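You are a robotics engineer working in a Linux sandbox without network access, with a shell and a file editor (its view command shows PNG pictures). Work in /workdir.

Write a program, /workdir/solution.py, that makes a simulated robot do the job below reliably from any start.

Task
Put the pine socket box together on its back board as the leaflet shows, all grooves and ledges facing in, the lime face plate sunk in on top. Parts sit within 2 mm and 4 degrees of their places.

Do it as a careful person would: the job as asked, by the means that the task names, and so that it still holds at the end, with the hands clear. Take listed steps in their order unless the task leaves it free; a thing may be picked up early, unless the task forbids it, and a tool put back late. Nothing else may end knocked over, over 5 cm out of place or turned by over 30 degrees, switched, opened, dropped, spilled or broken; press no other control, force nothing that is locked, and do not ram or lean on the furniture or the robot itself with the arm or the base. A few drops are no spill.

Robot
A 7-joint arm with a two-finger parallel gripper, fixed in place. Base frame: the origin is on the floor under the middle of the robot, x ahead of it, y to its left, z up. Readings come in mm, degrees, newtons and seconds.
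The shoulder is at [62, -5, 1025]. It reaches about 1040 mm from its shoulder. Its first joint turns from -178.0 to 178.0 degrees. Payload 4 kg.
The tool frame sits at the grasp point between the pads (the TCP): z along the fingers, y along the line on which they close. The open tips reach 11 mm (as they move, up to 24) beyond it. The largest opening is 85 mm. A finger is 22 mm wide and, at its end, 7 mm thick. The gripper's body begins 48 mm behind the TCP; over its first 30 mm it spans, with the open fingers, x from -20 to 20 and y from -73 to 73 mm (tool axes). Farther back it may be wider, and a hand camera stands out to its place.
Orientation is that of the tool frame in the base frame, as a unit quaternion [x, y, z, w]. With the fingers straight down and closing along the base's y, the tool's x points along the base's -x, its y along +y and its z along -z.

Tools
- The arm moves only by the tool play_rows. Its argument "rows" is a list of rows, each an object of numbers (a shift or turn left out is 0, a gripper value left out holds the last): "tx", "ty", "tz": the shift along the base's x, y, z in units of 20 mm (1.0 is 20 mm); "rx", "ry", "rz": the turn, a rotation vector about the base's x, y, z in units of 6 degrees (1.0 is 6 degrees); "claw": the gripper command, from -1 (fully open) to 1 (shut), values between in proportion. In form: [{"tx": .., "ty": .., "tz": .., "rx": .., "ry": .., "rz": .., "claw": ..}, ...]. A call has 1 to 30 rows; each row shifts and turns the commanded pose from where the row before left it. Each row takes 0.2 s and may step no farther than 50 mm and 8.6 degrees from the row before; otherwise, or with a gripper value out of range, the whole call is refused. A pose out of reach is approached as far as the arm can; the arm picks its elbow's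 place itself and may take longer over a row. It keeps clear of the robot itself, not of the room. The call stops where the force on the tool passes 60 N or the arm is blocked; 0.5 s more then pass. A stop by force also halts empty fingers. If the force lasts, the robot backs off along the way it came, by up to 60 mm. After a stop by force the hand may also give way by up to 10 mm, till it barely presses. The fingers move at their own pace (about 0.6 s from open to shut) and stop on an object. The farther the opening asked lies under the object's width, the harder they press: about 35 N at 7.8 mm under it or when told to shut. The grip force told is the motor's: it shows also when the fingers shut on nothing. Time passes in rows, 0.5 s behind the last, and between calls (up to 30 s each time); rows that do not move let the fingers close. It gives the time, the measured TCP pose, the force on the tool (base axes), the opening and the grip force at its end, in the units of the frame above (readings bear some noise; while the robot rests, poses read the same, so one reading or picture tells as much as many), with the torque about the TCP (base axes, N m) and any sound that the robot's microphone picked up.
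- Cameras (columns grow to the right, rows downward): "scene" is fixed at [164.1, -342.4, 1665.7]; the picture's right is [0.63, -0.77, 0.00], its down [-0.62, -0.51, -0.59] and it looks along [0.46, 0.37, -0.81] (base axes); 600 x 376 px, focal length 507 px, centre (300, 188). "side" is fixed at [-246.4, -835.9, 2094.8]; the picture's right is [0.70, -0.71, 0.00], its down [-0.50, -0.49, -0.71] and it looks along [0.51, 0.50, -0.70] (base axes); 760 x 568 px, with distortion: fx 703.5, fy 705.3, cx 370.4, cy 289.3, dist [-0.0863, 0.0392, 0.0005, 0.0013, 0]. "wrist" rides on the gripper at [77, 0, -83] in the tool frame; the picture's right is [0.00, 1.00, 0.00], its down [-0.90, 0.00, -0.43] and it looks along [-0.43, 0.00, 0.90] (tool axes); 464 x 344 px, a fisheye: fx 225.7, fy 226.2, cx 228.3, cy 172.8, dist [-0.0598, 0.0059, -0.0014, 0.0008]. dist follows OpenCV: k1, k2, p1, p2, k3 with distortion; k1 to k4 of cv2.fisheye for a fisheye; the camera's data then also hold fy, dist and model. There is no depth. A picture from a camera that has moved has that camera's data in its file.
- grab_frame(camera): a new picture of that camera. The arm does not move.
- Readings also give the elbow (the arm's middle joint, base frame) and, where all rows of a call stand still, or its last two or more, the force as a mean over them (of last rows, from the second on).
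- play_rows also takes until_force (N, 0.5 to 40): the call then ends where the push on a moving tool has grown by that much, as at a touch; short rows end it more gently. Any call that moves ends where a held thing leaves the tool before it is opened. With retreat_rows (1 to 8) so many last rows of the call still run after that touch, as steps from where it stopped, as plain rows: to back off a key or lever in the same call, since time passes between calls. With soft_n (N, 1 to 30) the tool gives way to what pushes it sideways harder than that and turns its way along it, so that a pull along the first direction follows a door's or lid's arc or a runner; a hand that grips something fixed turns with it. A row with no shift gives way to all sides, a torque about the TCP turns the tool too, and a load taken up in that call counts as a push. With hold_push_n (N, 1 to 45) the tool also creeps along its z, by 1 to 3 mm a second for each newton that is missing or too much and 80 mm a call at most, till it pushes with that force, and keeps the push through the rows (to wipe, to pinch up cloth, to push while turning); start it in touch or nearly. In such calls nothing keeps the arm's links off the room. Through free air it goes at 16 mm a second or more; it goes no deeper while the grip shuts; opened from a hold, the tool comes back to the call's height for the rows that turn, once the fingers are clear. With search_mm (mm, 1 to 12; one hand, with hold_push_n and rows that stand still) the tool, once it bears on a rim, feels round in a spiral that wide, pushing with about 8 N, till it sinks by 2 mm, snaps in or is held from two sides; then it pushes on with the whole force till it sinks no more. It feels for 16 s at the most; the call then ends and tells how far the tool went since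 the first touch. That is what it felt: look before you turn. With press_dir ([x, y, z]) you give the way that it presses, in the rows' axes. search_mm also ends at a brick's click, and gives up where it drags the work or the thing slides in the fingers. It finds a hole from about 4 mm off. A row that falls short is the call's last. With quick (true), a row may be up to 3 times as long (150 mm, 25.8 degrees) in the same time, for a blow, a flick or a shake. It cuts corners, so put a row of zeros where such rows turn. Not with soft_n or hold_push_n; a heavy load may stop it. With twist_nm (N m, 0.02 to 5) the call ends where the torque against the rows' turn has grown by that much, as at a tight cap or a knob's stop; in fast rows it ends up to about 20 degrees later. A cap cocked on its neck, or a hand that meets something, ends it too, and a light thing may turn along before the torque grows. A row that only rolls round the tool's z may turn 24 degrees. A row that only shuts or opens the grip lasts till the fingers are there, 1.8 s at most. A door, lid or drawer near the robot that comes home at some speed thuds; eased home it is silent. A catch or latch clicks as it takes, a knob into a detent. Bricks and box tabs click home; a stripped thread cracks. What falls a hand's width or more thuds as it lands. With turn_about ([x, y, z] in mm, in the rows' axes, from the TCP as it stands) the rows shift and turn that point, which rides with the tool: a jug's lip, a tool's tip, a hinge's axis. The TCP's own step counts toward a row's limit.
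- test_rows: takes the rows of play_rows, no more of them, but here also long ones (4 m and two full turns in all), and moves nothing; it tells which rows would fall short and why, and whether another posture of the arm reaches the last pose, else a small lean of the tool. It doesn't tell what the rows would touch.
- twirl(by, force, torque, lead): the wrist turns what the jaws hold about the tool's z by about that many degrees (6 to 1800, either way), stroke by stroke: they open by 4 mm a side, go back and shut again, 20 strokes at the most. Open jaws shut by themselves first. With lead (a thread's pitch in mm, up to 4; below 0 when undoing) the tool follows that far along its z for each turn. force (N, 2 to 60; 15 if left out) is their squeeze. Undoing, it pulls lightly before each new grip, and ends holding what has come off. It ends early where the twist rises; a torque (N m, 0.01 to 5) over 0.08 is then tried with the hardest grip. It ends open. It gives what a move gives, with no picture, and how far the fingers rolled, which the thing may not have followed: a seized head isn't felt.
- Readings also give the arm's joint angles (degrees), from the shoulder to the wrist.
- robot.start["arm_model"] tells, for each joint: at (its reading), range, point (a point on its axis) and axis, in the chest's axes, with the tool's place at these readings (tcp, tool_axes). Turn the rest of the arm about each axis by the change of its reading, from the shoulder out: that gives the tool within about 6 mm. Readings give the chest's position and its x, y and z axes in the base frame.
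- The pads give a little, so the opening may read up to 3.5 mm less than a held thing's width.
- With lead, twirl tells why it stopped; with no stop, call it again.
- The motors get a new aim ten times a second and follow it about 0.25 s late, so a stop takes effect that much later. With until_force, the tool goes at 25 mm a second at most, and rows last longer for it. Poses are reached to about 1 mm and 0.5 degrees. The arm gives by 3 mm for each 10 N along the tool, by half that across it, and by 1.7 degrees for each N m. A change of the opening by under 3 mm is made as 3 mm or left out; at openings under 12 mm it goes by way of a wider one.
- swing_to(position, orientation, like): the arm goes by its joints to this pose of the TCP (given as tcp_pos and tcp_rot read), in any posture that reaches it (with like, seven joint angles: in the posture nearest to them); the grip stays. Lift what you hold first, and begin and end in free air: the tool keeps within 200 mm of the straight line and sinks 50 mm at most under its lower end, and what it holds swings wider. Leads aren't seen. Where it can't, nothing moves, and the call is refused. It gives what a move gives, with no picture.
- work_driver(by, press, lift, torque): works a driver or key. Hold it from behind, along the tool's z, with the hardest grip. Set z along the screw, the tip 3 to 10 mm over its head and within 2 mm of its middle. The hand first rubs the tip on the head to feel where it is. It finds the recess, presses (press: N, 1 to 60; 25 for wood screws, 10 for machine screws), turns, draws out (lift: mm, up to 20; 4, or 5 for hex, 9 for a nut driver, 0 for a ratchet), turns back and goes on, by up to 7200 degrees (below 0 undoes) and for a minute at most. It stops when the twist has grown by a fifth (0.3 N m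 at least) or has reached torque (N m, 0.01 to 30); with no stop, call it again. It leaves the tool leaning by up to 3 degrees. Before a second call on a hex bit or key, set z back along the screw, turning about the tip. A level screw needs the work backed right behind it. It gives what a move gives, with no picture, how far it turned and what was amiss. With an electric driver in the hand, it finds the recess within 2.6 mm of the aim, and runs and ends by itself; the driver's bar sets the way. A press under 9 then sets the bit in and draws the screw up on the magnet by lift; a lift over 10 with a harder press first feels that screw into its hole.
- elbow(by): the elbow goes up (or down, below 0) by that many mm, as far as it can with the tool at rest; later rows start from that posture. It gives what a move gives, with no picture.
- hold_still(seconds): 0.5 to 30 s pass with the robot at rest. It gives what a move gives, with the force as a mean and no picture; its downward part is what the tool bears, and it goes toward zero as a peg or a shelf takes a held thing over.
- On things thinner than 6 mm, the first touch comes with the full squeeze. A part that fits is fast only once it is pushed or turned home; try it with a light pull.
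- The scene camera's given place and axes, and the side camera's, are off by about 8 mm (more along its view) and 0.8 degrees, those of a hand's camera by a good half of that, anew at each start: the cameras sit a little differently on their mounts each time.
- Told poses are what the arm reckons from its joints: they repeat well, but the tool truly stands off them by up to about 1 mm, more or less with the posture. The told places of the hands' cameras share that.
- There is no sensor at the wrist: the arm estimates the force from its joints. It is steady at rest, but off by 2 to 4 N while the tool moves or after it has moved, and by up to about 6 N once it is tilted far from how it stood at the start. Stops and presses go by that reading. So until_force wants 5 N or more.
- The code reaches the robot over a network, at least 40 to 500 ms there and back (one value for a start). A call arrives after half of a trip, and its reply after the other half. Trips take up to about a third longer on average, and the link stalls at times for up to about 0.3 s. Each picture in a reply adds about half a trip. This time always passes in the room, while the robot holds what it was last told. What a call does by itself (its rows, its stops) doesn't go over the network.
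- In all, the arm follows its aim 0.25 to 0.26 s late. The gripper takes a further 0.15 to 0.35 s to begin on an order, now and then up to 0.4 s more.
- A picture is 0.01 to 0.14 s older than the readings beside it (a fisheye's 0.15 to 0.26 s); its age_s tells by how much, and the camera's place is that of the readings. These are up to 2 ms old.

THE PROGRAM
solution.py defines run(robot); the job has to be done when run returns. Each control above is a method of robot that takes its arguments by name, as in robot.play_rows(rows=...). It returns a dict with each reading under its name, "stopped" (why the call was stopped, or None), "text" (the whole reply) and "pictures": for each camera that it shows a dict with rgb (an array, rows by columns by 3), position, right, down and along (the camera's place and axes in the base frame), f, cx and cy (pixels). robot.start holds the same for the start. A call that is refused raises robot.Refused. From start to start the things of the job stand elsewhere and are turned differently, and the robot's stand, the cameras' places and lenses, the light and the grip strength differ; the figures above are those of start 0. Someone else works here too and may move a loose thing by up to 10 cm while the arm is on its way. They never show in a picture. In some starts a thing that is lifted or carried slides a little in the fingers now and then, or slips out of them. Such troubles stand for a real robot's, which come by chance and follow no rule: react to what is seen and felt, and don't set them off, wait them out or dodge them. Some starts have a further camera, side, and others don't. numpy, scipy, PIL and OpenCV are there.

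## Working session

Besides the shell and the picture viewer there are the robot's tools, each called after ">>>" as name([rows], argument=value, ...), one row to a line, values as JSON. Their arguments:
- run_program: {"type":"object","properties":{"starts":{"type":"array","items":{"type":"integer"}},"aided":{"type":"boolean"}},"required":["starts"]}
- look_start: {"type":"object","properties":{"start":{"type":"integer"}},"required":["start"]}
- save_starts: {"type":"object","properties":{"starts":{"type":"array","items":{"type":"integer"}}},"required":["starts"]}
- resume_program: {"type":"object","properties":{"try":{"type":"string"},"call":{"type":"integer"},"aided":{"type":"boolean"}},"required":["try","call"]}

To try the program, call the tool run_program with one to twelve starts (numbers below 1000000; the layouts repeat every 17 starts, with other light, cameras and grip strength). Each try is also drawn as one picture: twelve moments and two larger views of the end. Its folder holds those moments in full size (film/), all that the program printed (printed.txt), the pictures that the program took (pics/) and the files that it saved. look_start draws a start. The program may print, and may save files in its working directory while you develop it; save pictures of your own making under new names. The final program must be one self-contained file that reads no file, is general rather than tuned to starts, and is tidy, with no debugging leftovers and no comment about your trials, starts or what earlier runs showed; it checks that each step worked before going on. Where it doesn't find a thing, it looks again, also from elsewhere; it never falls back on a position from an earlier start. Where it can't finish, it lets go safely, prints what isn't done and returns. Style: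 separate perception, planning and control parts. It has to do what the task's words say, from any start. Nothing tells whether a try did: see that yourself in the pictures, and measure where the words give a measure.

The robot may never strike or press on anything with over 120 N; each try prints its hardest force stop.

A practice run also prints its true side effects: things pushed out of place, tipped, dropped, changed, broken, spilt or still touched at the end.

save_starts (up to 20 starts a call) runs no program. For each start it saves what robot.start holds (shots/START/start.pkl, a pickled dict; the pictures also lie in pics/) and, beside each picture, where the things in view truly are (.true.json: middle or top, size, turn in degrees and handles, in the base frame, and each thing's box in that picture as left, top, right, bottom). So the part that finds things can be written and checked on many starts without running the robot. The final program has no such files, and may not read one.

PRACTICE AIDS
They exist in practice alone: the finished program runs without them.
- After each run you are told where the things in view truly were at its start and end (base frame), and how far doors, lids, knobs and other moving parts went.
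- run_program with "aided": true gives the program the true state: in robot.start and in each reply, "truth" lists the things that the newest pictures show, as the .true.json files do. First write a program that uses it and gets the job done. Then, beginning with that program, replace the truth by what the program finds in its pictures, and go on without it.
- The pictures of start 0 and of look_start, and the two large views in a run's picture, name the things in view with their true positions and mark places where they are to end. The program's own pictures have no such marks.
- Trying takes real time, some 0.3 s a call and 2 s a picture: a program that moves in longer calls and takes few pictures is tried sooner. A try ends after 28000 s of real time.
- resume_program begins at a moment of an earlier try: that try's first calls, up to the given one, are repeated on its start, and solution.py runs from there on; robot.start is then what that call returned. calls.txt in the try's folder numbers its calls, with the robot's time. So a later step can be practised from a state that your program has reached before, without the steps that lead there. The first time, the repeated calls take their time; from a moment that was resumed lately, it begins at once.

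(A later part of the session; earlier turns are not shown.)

View /workdir/tmp/m0.png

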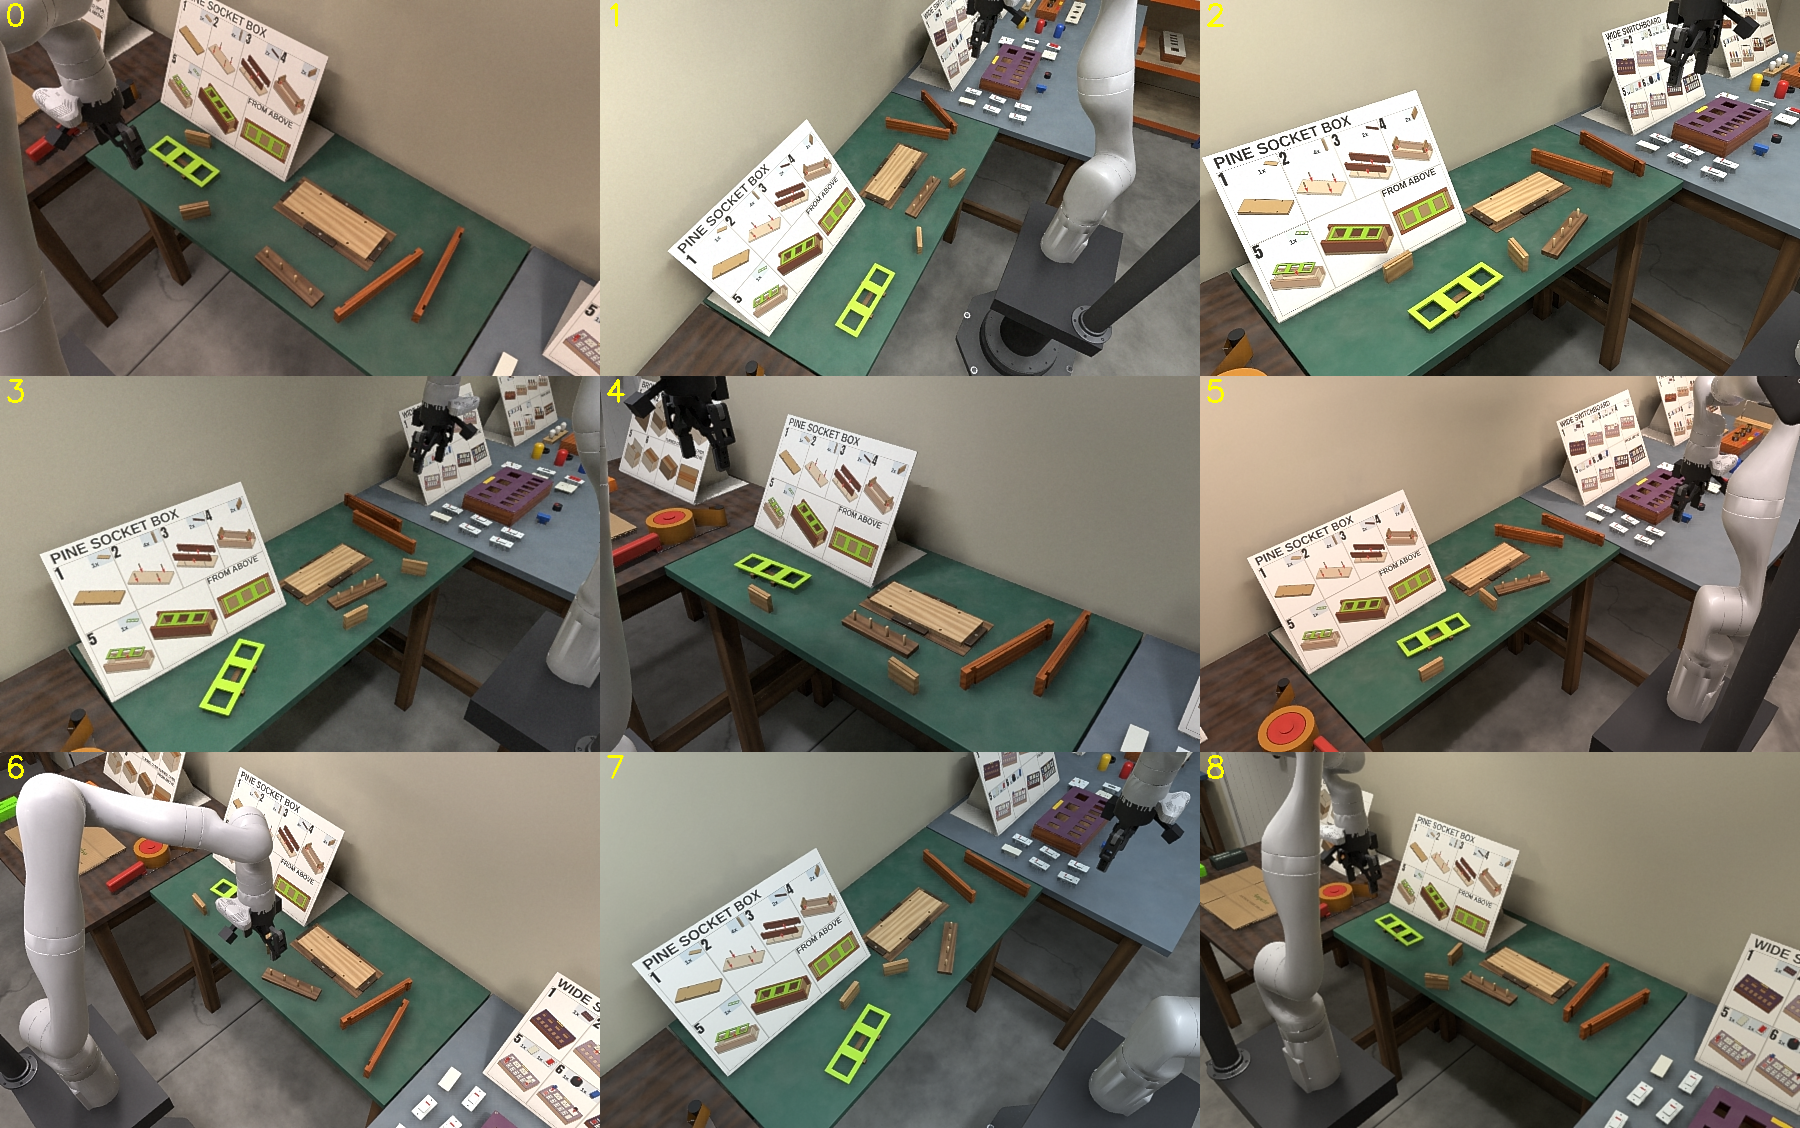

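View /workdir/tmp/m1.png

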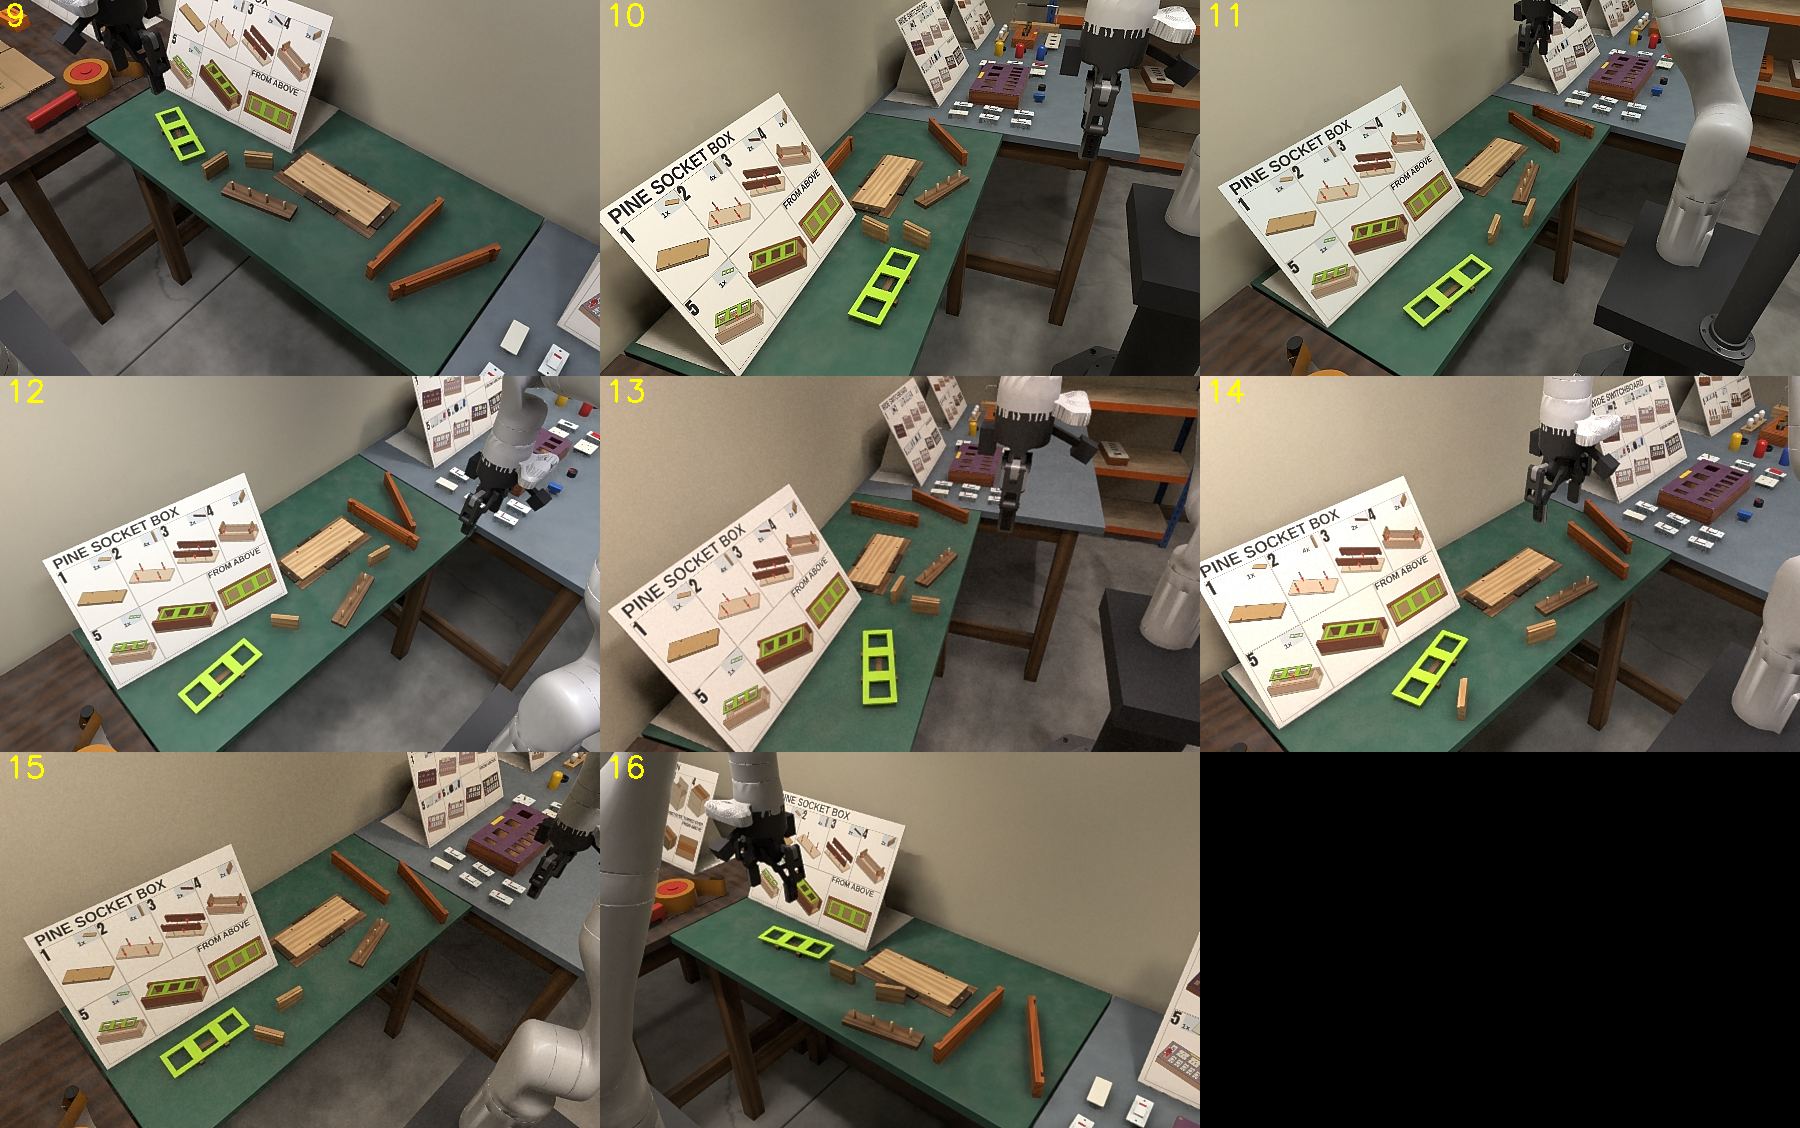

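```bash
cd /workdir; mkdir -p dev; cat > dev/base.py <<'E'
import pickle
import numpy as np
import cv2
from scipy.spatial.transform import Rotation as Rot

DOWN = np.diag([-1.0, 1.0, -1.0])
def rz(a): return Rot.from_euler('z', a, degrees=True).as_matrix()
def ry(a): return Rot.from_euler('y', a, degrees=True).as_matrix()
def rx(a): return Rot.from_euler('x', a, degrees=True).as_matrix()
CAM_P = np.array([77.6, -2.0, -83.0])
CAM_A = np.array([-0.4306, 0, 0.9026])

class Arm:
    def __init__(s, robot):
        s.robot = robot; s.last = robot.start; s.log = []; s.truth = {}
        s.note(robot.start)
    def note(s, r):
        s.last = r
        return r
    @property
    def p(s): return np.array(s.last['tcp_pos'], float)
    @property
    def R(s): return Rot.from_quat(s.last['tcp_rot']).as_matrix()
    def rows(s, p, R=None, claw=None, step=40., turn=8., p0=None, R0=None):
        p0 = s.p if p0 is None else p0; R0 = s.R if R0 is None else R0
        d = np.array(p, float) - p0
        rv = np.zeros(3) if R is None else Rot.from_matrix(R @ R0.T).as_rotvec(degrees=True)
        n = int(max(1, np.ceil(np.linalg.norm(d) / step), np.ceil(np.linalg.norm(rv) / turn)))
        row = dict(tx=d[0]/n/20, ty=d[1]/n/20, tz=d[2]/n/20, rx=rv[0]/n/6, ry=rv[1]/n/6, rz=rv[2]/n/6)
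        row = {k: float(v) for k, v in row.items()}
        if claw is not None: row['claw'] = claw
        return [dict(row) for _ in range(n)]
    def play(s, rows, **k):
        for i in range(0, len(rows), 30):
            r = s.note(s.robot.play_rows(rows=rows[i:i+30], **k))
            if r['stopped']: print('STOP', r['stopped']); break
        return r
    def move(s, p, R=None, claw=None, step=40., **k):
        return s.play(s.rows(p, R, claw, step), **k)
    def snap(s, name, cam='wrist'):
        r = s.robot.grab_frame(camera=cam)
        pic = r['pictures'][cam]
        s.log.append(dict(name=name, pic=pic, p=s.p, R=s.R, truth=r.get('truth'), gap=s.last['finger_gap']))
        cv2.imwrite(f'x_{name}.png', pic['rgb'][:, :, ::-1])
        pickle.dump(s.log, open('log.pkl', 'wb'))
        return pic
    def look(s, name, target, R, dist):
        cam = np.array(target, float) - R @ CAM_A * dist
        s.move(cam - R @ CAM_P, R)
        print(name, s.p, s.last['joint angles'])
        return s.snap(name)
E
cat > dev/e1.py <<'E'
def run(robot):
    a = Arm(robot)
    print(robot.start['truth'])
    r = a.move([450, 300, 1050], DOWN)
    print(r.keys()); print(r['text']); print(r['pictures'].keys())
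    # leaflet
    R = ry(-40) @ DOWN
    a.look('leaf', [740, 335, 880], R, 280)
    for i, (y, z, x) in enumerate([(470, 925, 765), (335, 925, 765), (200, 925, 765), (470, 810, 715), (335, 810, 715), (200, 810, 715)]):
        a.look(f'leaf{i}', [x, y, z], R, 165)
    a.move([480, 100, 950], DOWN)
    a.look('board', [670, -25, 755], DOWN, 220)
    a.look('board2', [670, -25, 755], ry(20) @ DOWN, 160)
    a.look('dowels', [506, -35, 760], DOWN, 170)
    a.move([500, -100, 900], DOWN)
    a.look('sideA', [597, -189, 760], rz(76) @ DOWN, 200)
    a.look('sideA2', [597, -189, 760], rz(76) @ ry(-25) @ DOWN, 190)
    a.look('sideA3', [597, -189, 760], rz(76) @ ry(20) @ DOWN, 170)
    a.look('sideA4', [597, -189, 760], rz(76) @ ry(50) @ DOWN, 190)
    a.move([600, -200, 900], rz(76) @ DOWN)
    a.move([500, 200, 900], rz(52) @ DOWN)
    a.look('end', [495, 217, 760], rz(52) @ DOWN, 150)
    a.look('end2', [495, 217, 760], rz(52) @ ry(-25) @ DOWN, 160)
    a.look('end3', [495, 217, 760], rz(52) @ ry(50) @ DOWN, 160)
    a.move([500, 200, 900], DOWN)
    a.look('plate', [580, 345, 755], DOWN, 170)
    r = robot.grab_frame(camera='scene'); print(r['text']); print(r.keys())
E
cat dev/base.py dev/e1.py > solution.py
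```

```text
(no output)
```

>>> run_program(starts=[0], aided=true)

```text
start 0: the program ran to its end; ended at 60 s after 43 calls; force stops 0; side effects: none; picture: runs/003_start0/film.png
truly, at the start (base frame, mm): dowel middle [507.0, -15.0, 759.0], turned -95.0 degrees; dowel middle [504.0, -54.0, 759.0], turned -95.0 degrees; dowel middle [501.0, -94.0, 759.0], turned -95.0 degrees; long side middle [597.0, -189.0, 760.0], turned 166.0 degrees; end piece middle [495.0, 217.0, 760.0], turned 52.0 degrees; long side middle [692.0, -267.0, 760.0], turned 7.0 degrees; end piece middle [647.0, 363.0, 760.0], turned -159.0 degrees; lime face plate middle [580.0, 345.0, 754.0], turned -90.0 degrees; plate rest middle [580.0, 345.0, 746.0], turned -90.0 degrees; dowel block middle [506.0, -35.0, 746.0], turned -95.0 degrees; socket box leaflet middle [781.0, 335.0, 873.0], turned -90.0 degrees
truly, at the end (base frame, mm): long side middle [597.0, -189.0, 760.0], turned 166.0 degrees; end piece middle [495.0, 217.0, 760.0], turned 52.0 degrees; long side middle [692.0, -267.0, 760.0], turned 7.0 degrees; end piece middle [647.0, 363.0, 760.0], turned -159.0 degrees; lime face plate middle [580.0, 345.0, 754.0], turned -90.0 degrees; plate rest middle [580.0, 345.0, 746.0], turned -90.0 degrees; socket box leaflet middle [781.0, 335.0, 873.0], turned -90.0 degrees; red tape gun middle [508.0, 652.0, 769.0], turned 5.0 degrees; back board middle [670.0, -25.0, 749.0], turned -90.0 degrees; dowel block middle [506.0, -35.0, 746.0], turned -95.0 degrees
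truly, parts that move: brown carton right top flap turns from 90 (shut) to 0 (open) degrees: -0 at the start, -0 to -0 on the way, -0 at the end
 'foot_top_z': [752.0, 756.0]}, {'name': 'plate rest', 'centre': [580.0, 345.0, 746.0], 'size': [70.0, 68.0, 12.0], 'yaw': -90.0, 'tilt': 0, 'foot_top_z': [740.0, 752.0]}, {'name': 'dowel block', 'centre': [506.0, -35.0, 746.0], 'size': [160.0, 36.0, 12.0], 'yaw': -95.0, 'tilt': 0, 'foot_top_z': [740.0, 752.0]}, {'name': 'socket box leaflet', 'centre': [781.0, 335.0, 873.0], 'size': [420.0, 193.0, 265.0], 'yaw': -90.0, 'tilt': 0, 'foot_top_z': [740.0, 1005.0]}]
dict_keys(['stopped', 'text', 'time_s', 'tcp_pos', 'tcp_rot', 'wrist_force', 'torque', 'finger_gap', 'grasp_force', 'joint angles', 'elbow', "joints allow a turn about the tool's z of", 'chest position', 'chest axes', 'truth', 'pictures'])
time_s: 1.2
tcp_pos: [450.7, 299.7, 1049.4]
tcp_rot: [0.0, 1.0, 0.0, -0.001]
wrist_force: [-0.6, -0.3, -2.5]
torque: [0.06, -0.12, 0.1]
finger_gap: 85.2
grasp_force: 0.0
joint angles: [24.8, 27.2, -21.1, 72.1, 9.5, 82.4, 135.1]
elbow: [234.8, 75.1, 1400.0]
joints allow a turn about the tool's z of: [360.0, -80.0]
chest position: [0.1, 0.0, 1024.7]
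chest axes: [[1.0, 0.0, 0.0], [0.0, 1.0, 0.0], [0.0, 0.0, 1.0]]
dict_keys([])
leaf [597.3 337.  982.2] [42.5, 30.4, -3.2, 91.9, 49.9, 38.3, 100.2]
leaf0 [728.1 472.3 979.2] [42.6, 57.8, -9.0, 39.0, 42.1, 59.5, 119.9]
leaf1 [726.9 337.3 980.6] [32.1, 42.7, -6.8, 69.8, 43.1, 40.6, 117.7]
leaf2 [728.  201.6 980.1] [18.0, 34.8, -8.5, 85.0, 43.6, 29.4, 123.8]
leaf3 [677.7 471.8 864.7] [48.0, 57.7, -1.0, 60.4, 46.5, 43.3, 101.9]
leaf4 [677.5 337.4 864.8] [41.7, 46.5, 5.2, 86.0, 54.6, 24.9, 94.9]
leaf5 [677.4 202.6 865.2] [37.7, 40.4, 18.5, 102.2, 63.4, 5.6, 91.2]
board [653.4 -23.5 869.1] [-16.0, 51.1, -29.6, 66.3, 24.3, 68.9, 167.1]
board2 [691.9 -23.  820. ] [-6.4, 78.0, -41.0, 16.6, 38.5, 105.9, 175.5]
dowels [509.4 -33.2 831. ] [-33.7, 44.1, -46.9, 102.0, 40.4, 52.1, 148.3]
sideA [ 543.3 -143.9  880.1] [-49.1, 86.0, -113.0, 87.1, 86.7, 113.3, 175.5]
sideA2 [ 542.1 -145.1  880.1] [-47.9, 88.8, -117.3, 87.3, 89.8, 117.6, 175.3]
sideA3 [ 542.9 -144.8  879.3] [-47.8, 88.8, -117.2, 87.2, 89.9, 117.4, 175.3]
sideA4 [ 542.  -143.8  878.1] [-47.6, 88.7, -116.8, 87.6, 90.1, 117.6, 175.3]
end [501.3 229.  813.2] [-9.9, 79.1, -91.6, 92.4, 79.0, 91.1, 149.6]
end2 [481.9 204.3 819. ] [-28.5, 83.4, -97.0, 121.2, 97.6, 74.4, 136.6]
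end3 [516.7 248.4 797. ] [19.5, 82.4, -67.3, 39.4, 64.7, 117.5, 175.5]
plate [584.4 347.6 825.2] [10.6, 71.5, -69.7, 58.3, 63.1, 83.5, 116.0]
taken
dict_keys(['stopped', 'text', 'taken', 'truth', 'pictures'])
```

```bash
cd /workdir; ls runs/003_start0 runs/003_start0/*/ | head -80; cat runs/003_start0/calls.txt | cut -c1-220 | head -50; cat > dev/mont.py <<'E'
import sys,cv2,numpy as np
out=sys.argv[1]; cols=int(sys.argv[2]); sc=float(sys.argv[3])
ims=[]
for f in sys.argv[4:]:
    im=cv2.imread(f); im=cv2.resize(im,None,fx=sc,fy=sc,interpolation=cv2.INTER_CUBIC if sc>1 else cv2.INTER_AREA)
    cv2.putText(im,f.split('/')[-1][:-4],(5,20),0,0.6,(0,255,255),2); ims.append(im)
H=max(i.shape[0] for i in ims); W=max(i.shape[1] for i in ims)
ims=[cv2.copyMakeBorder(i,0,H-i.shape[0],0,W-i.shape[1],0) for i in ims]
while len(ims)%cols: ims.append(ims[0]*0)
cv2.imwrite(out,np.vstack([np.hstack(ims[i:i+cols]) for i in range(0,len(ims),cols)]))
E
d=runs/003_start0; python3 dev/mont.py tmp/a.png 2 2 $d/x_leaf.png $d/x_leaf0.png $d/x_leaf1.png $d/x_leaf2.png;  python3 dev/mont.py tmp/b.png 2 2 $d/x_leaf3.png $d/x_leaf4.png $d/x_leaf5.png $d/x_plate.png
```

```text
runs/003_start0:
calls.txt
film
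film.png
log.pkl
pics
printed.txt
solution.py
x_board.png
x_board2.png
x_dowels.png
x_end.png
x_end2.png
x_end3.png
x_leaf.png
x_leaf0.png
x_leaf1.png
x_leaf2.png
x_leaf3.png
x_leaf4.png
x_leaf5.png
x_plate.png
x_sideA.png
x_sideA2.png
x_sideA3.png
x_sideA4.png

runs/003_start0/film/:
00_0s.png
01_6s.png
02_11s.png
03_16s.png
04_22s.png
05_27s.png
06_40s.png
07_45s.png
08_50s.png
09_56s.png
10_60s.png
11_60s.png

runs/003_start0/pics/:
000_scene.json
000_scene.png
000_side.json
000_side.png
000_wrist.json
000_wrist.png
003_wrist.json
003_wrist.png
006_wrist.json
006_wrist.png
008_wrist.json
008_wrist.png
010_wrist.json
010_wrist.png
013_wrist.json
013_wrist.png
016_wrist.json
016_wrist.png
018_wrist.json
018_wrist.png
022_wrist.json
022_wrist.png
024_wrist.json
024_wrist.png
027_wrist.json
027_wrist.png
031_wrist.json
031_wrist.png
033_wrist.json
033_wrist.png
035_wrist.json
035_wrist.png
038_wrist.json
038_wrist.png
043_wrist.json
043_wrist.png
045_wrist.json
045_wrist.png
1 1.2 s play_rows
2 3.3 s play_rows
3 3.7 s grab_frame
4 5.9 s play_rows
5 6.3 s grab_frame
6 8.2 s play_rows
7 8.7 s grab_frame
8 10.7 s play_rows
9 11.2 s grab_frame
10 13.9 s play_rows
11 14.3 s grab_frame
12 16.4 s play_rows
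13 16.8 s grab_frame
14 18.7 s play_rows
15 19.1 s grab_frame
16 21.8 s play_rows
17 23.9 s play_rows
18 24.3 s grab_frame
19 26.6 s play_rows
20 27.0 s grab_frame
21 29.7 s play_rows
22 30.1 s grab_frame
23 32.0 s play_rows
24 34.7 s play_rows
25 35.2 s grab_frame
26 36.5 s play_rows
27 36.9 s grab_frame
28 38.3 s play_rows
29 38.7 s grab_frame
30 40.1 s play_rows
31 40.5 s grab_frame
32 41.8 s play_rows
33 45.3 s play_rows
34 47.5 s play_rows
35 47.9 s grab_frame
36 49.9 s play_rows
37 50.3 s grab_frame
38 53.3 s play_rows
39 53.7 s grab_frame
40 56.5 s play_rows
41 58.4 s play_rows
42 58.8 s grab_frame
43 59.6 s grab_frame
```

View /workdir/tmp/a.png

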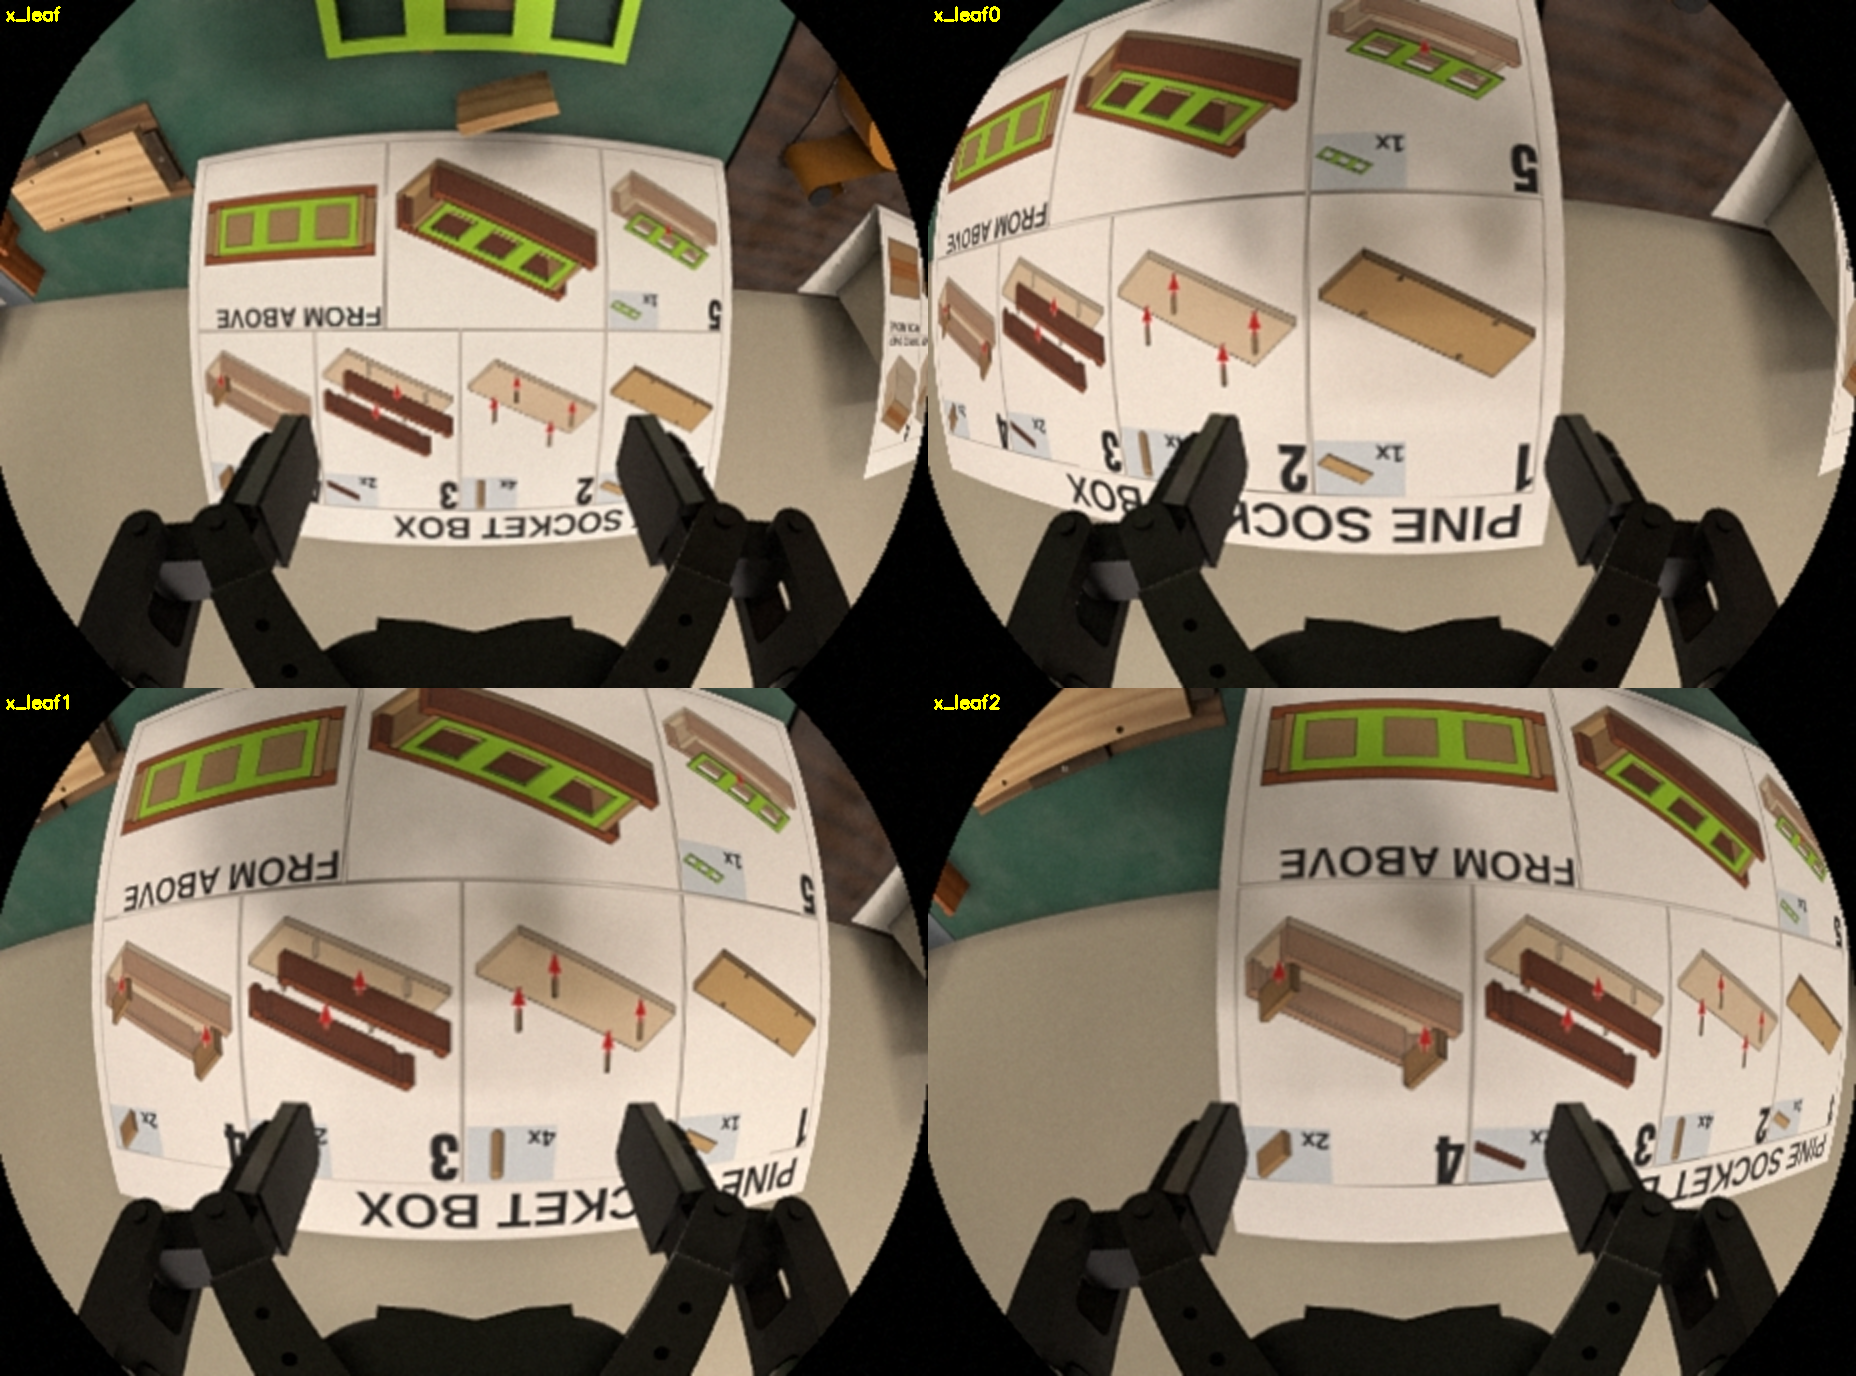

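View /workdir/tmp/b.png

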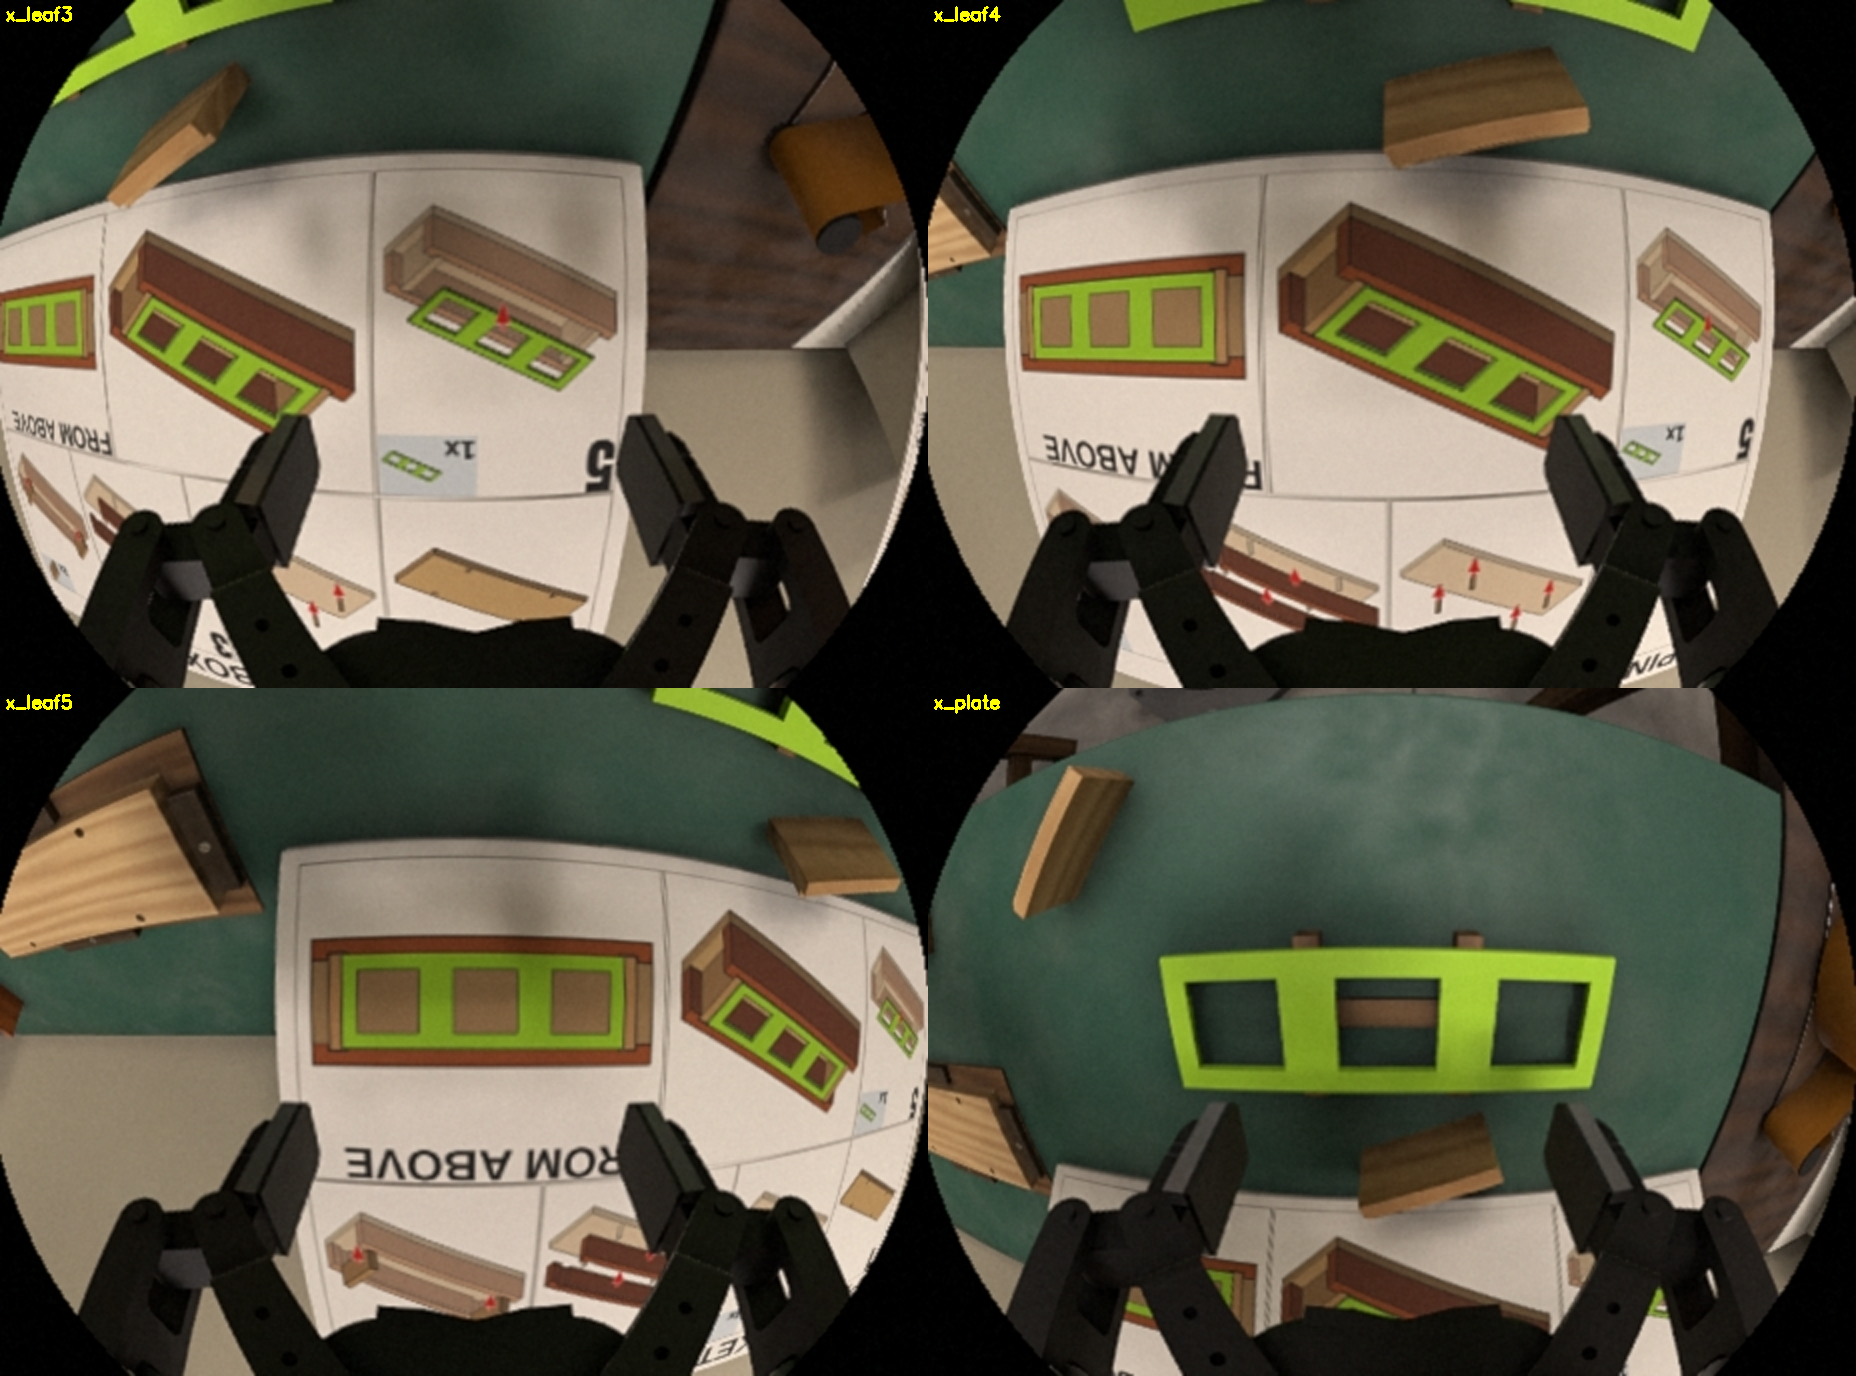

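```bash
cd /workdir; d=runs/003_start0; python3 dev/mont.py tmp/a.png 2 2 $d/x_board.png $d/x_board2.png $d/x_dowels.png $d/x_sideA.png;  python3 dev/mont.py tmp/b.png 2 2 $d/x_end.png $d/x_end2.png $d/x_end3.png $d/x_sideA4.png
```

```text
(no output)
```

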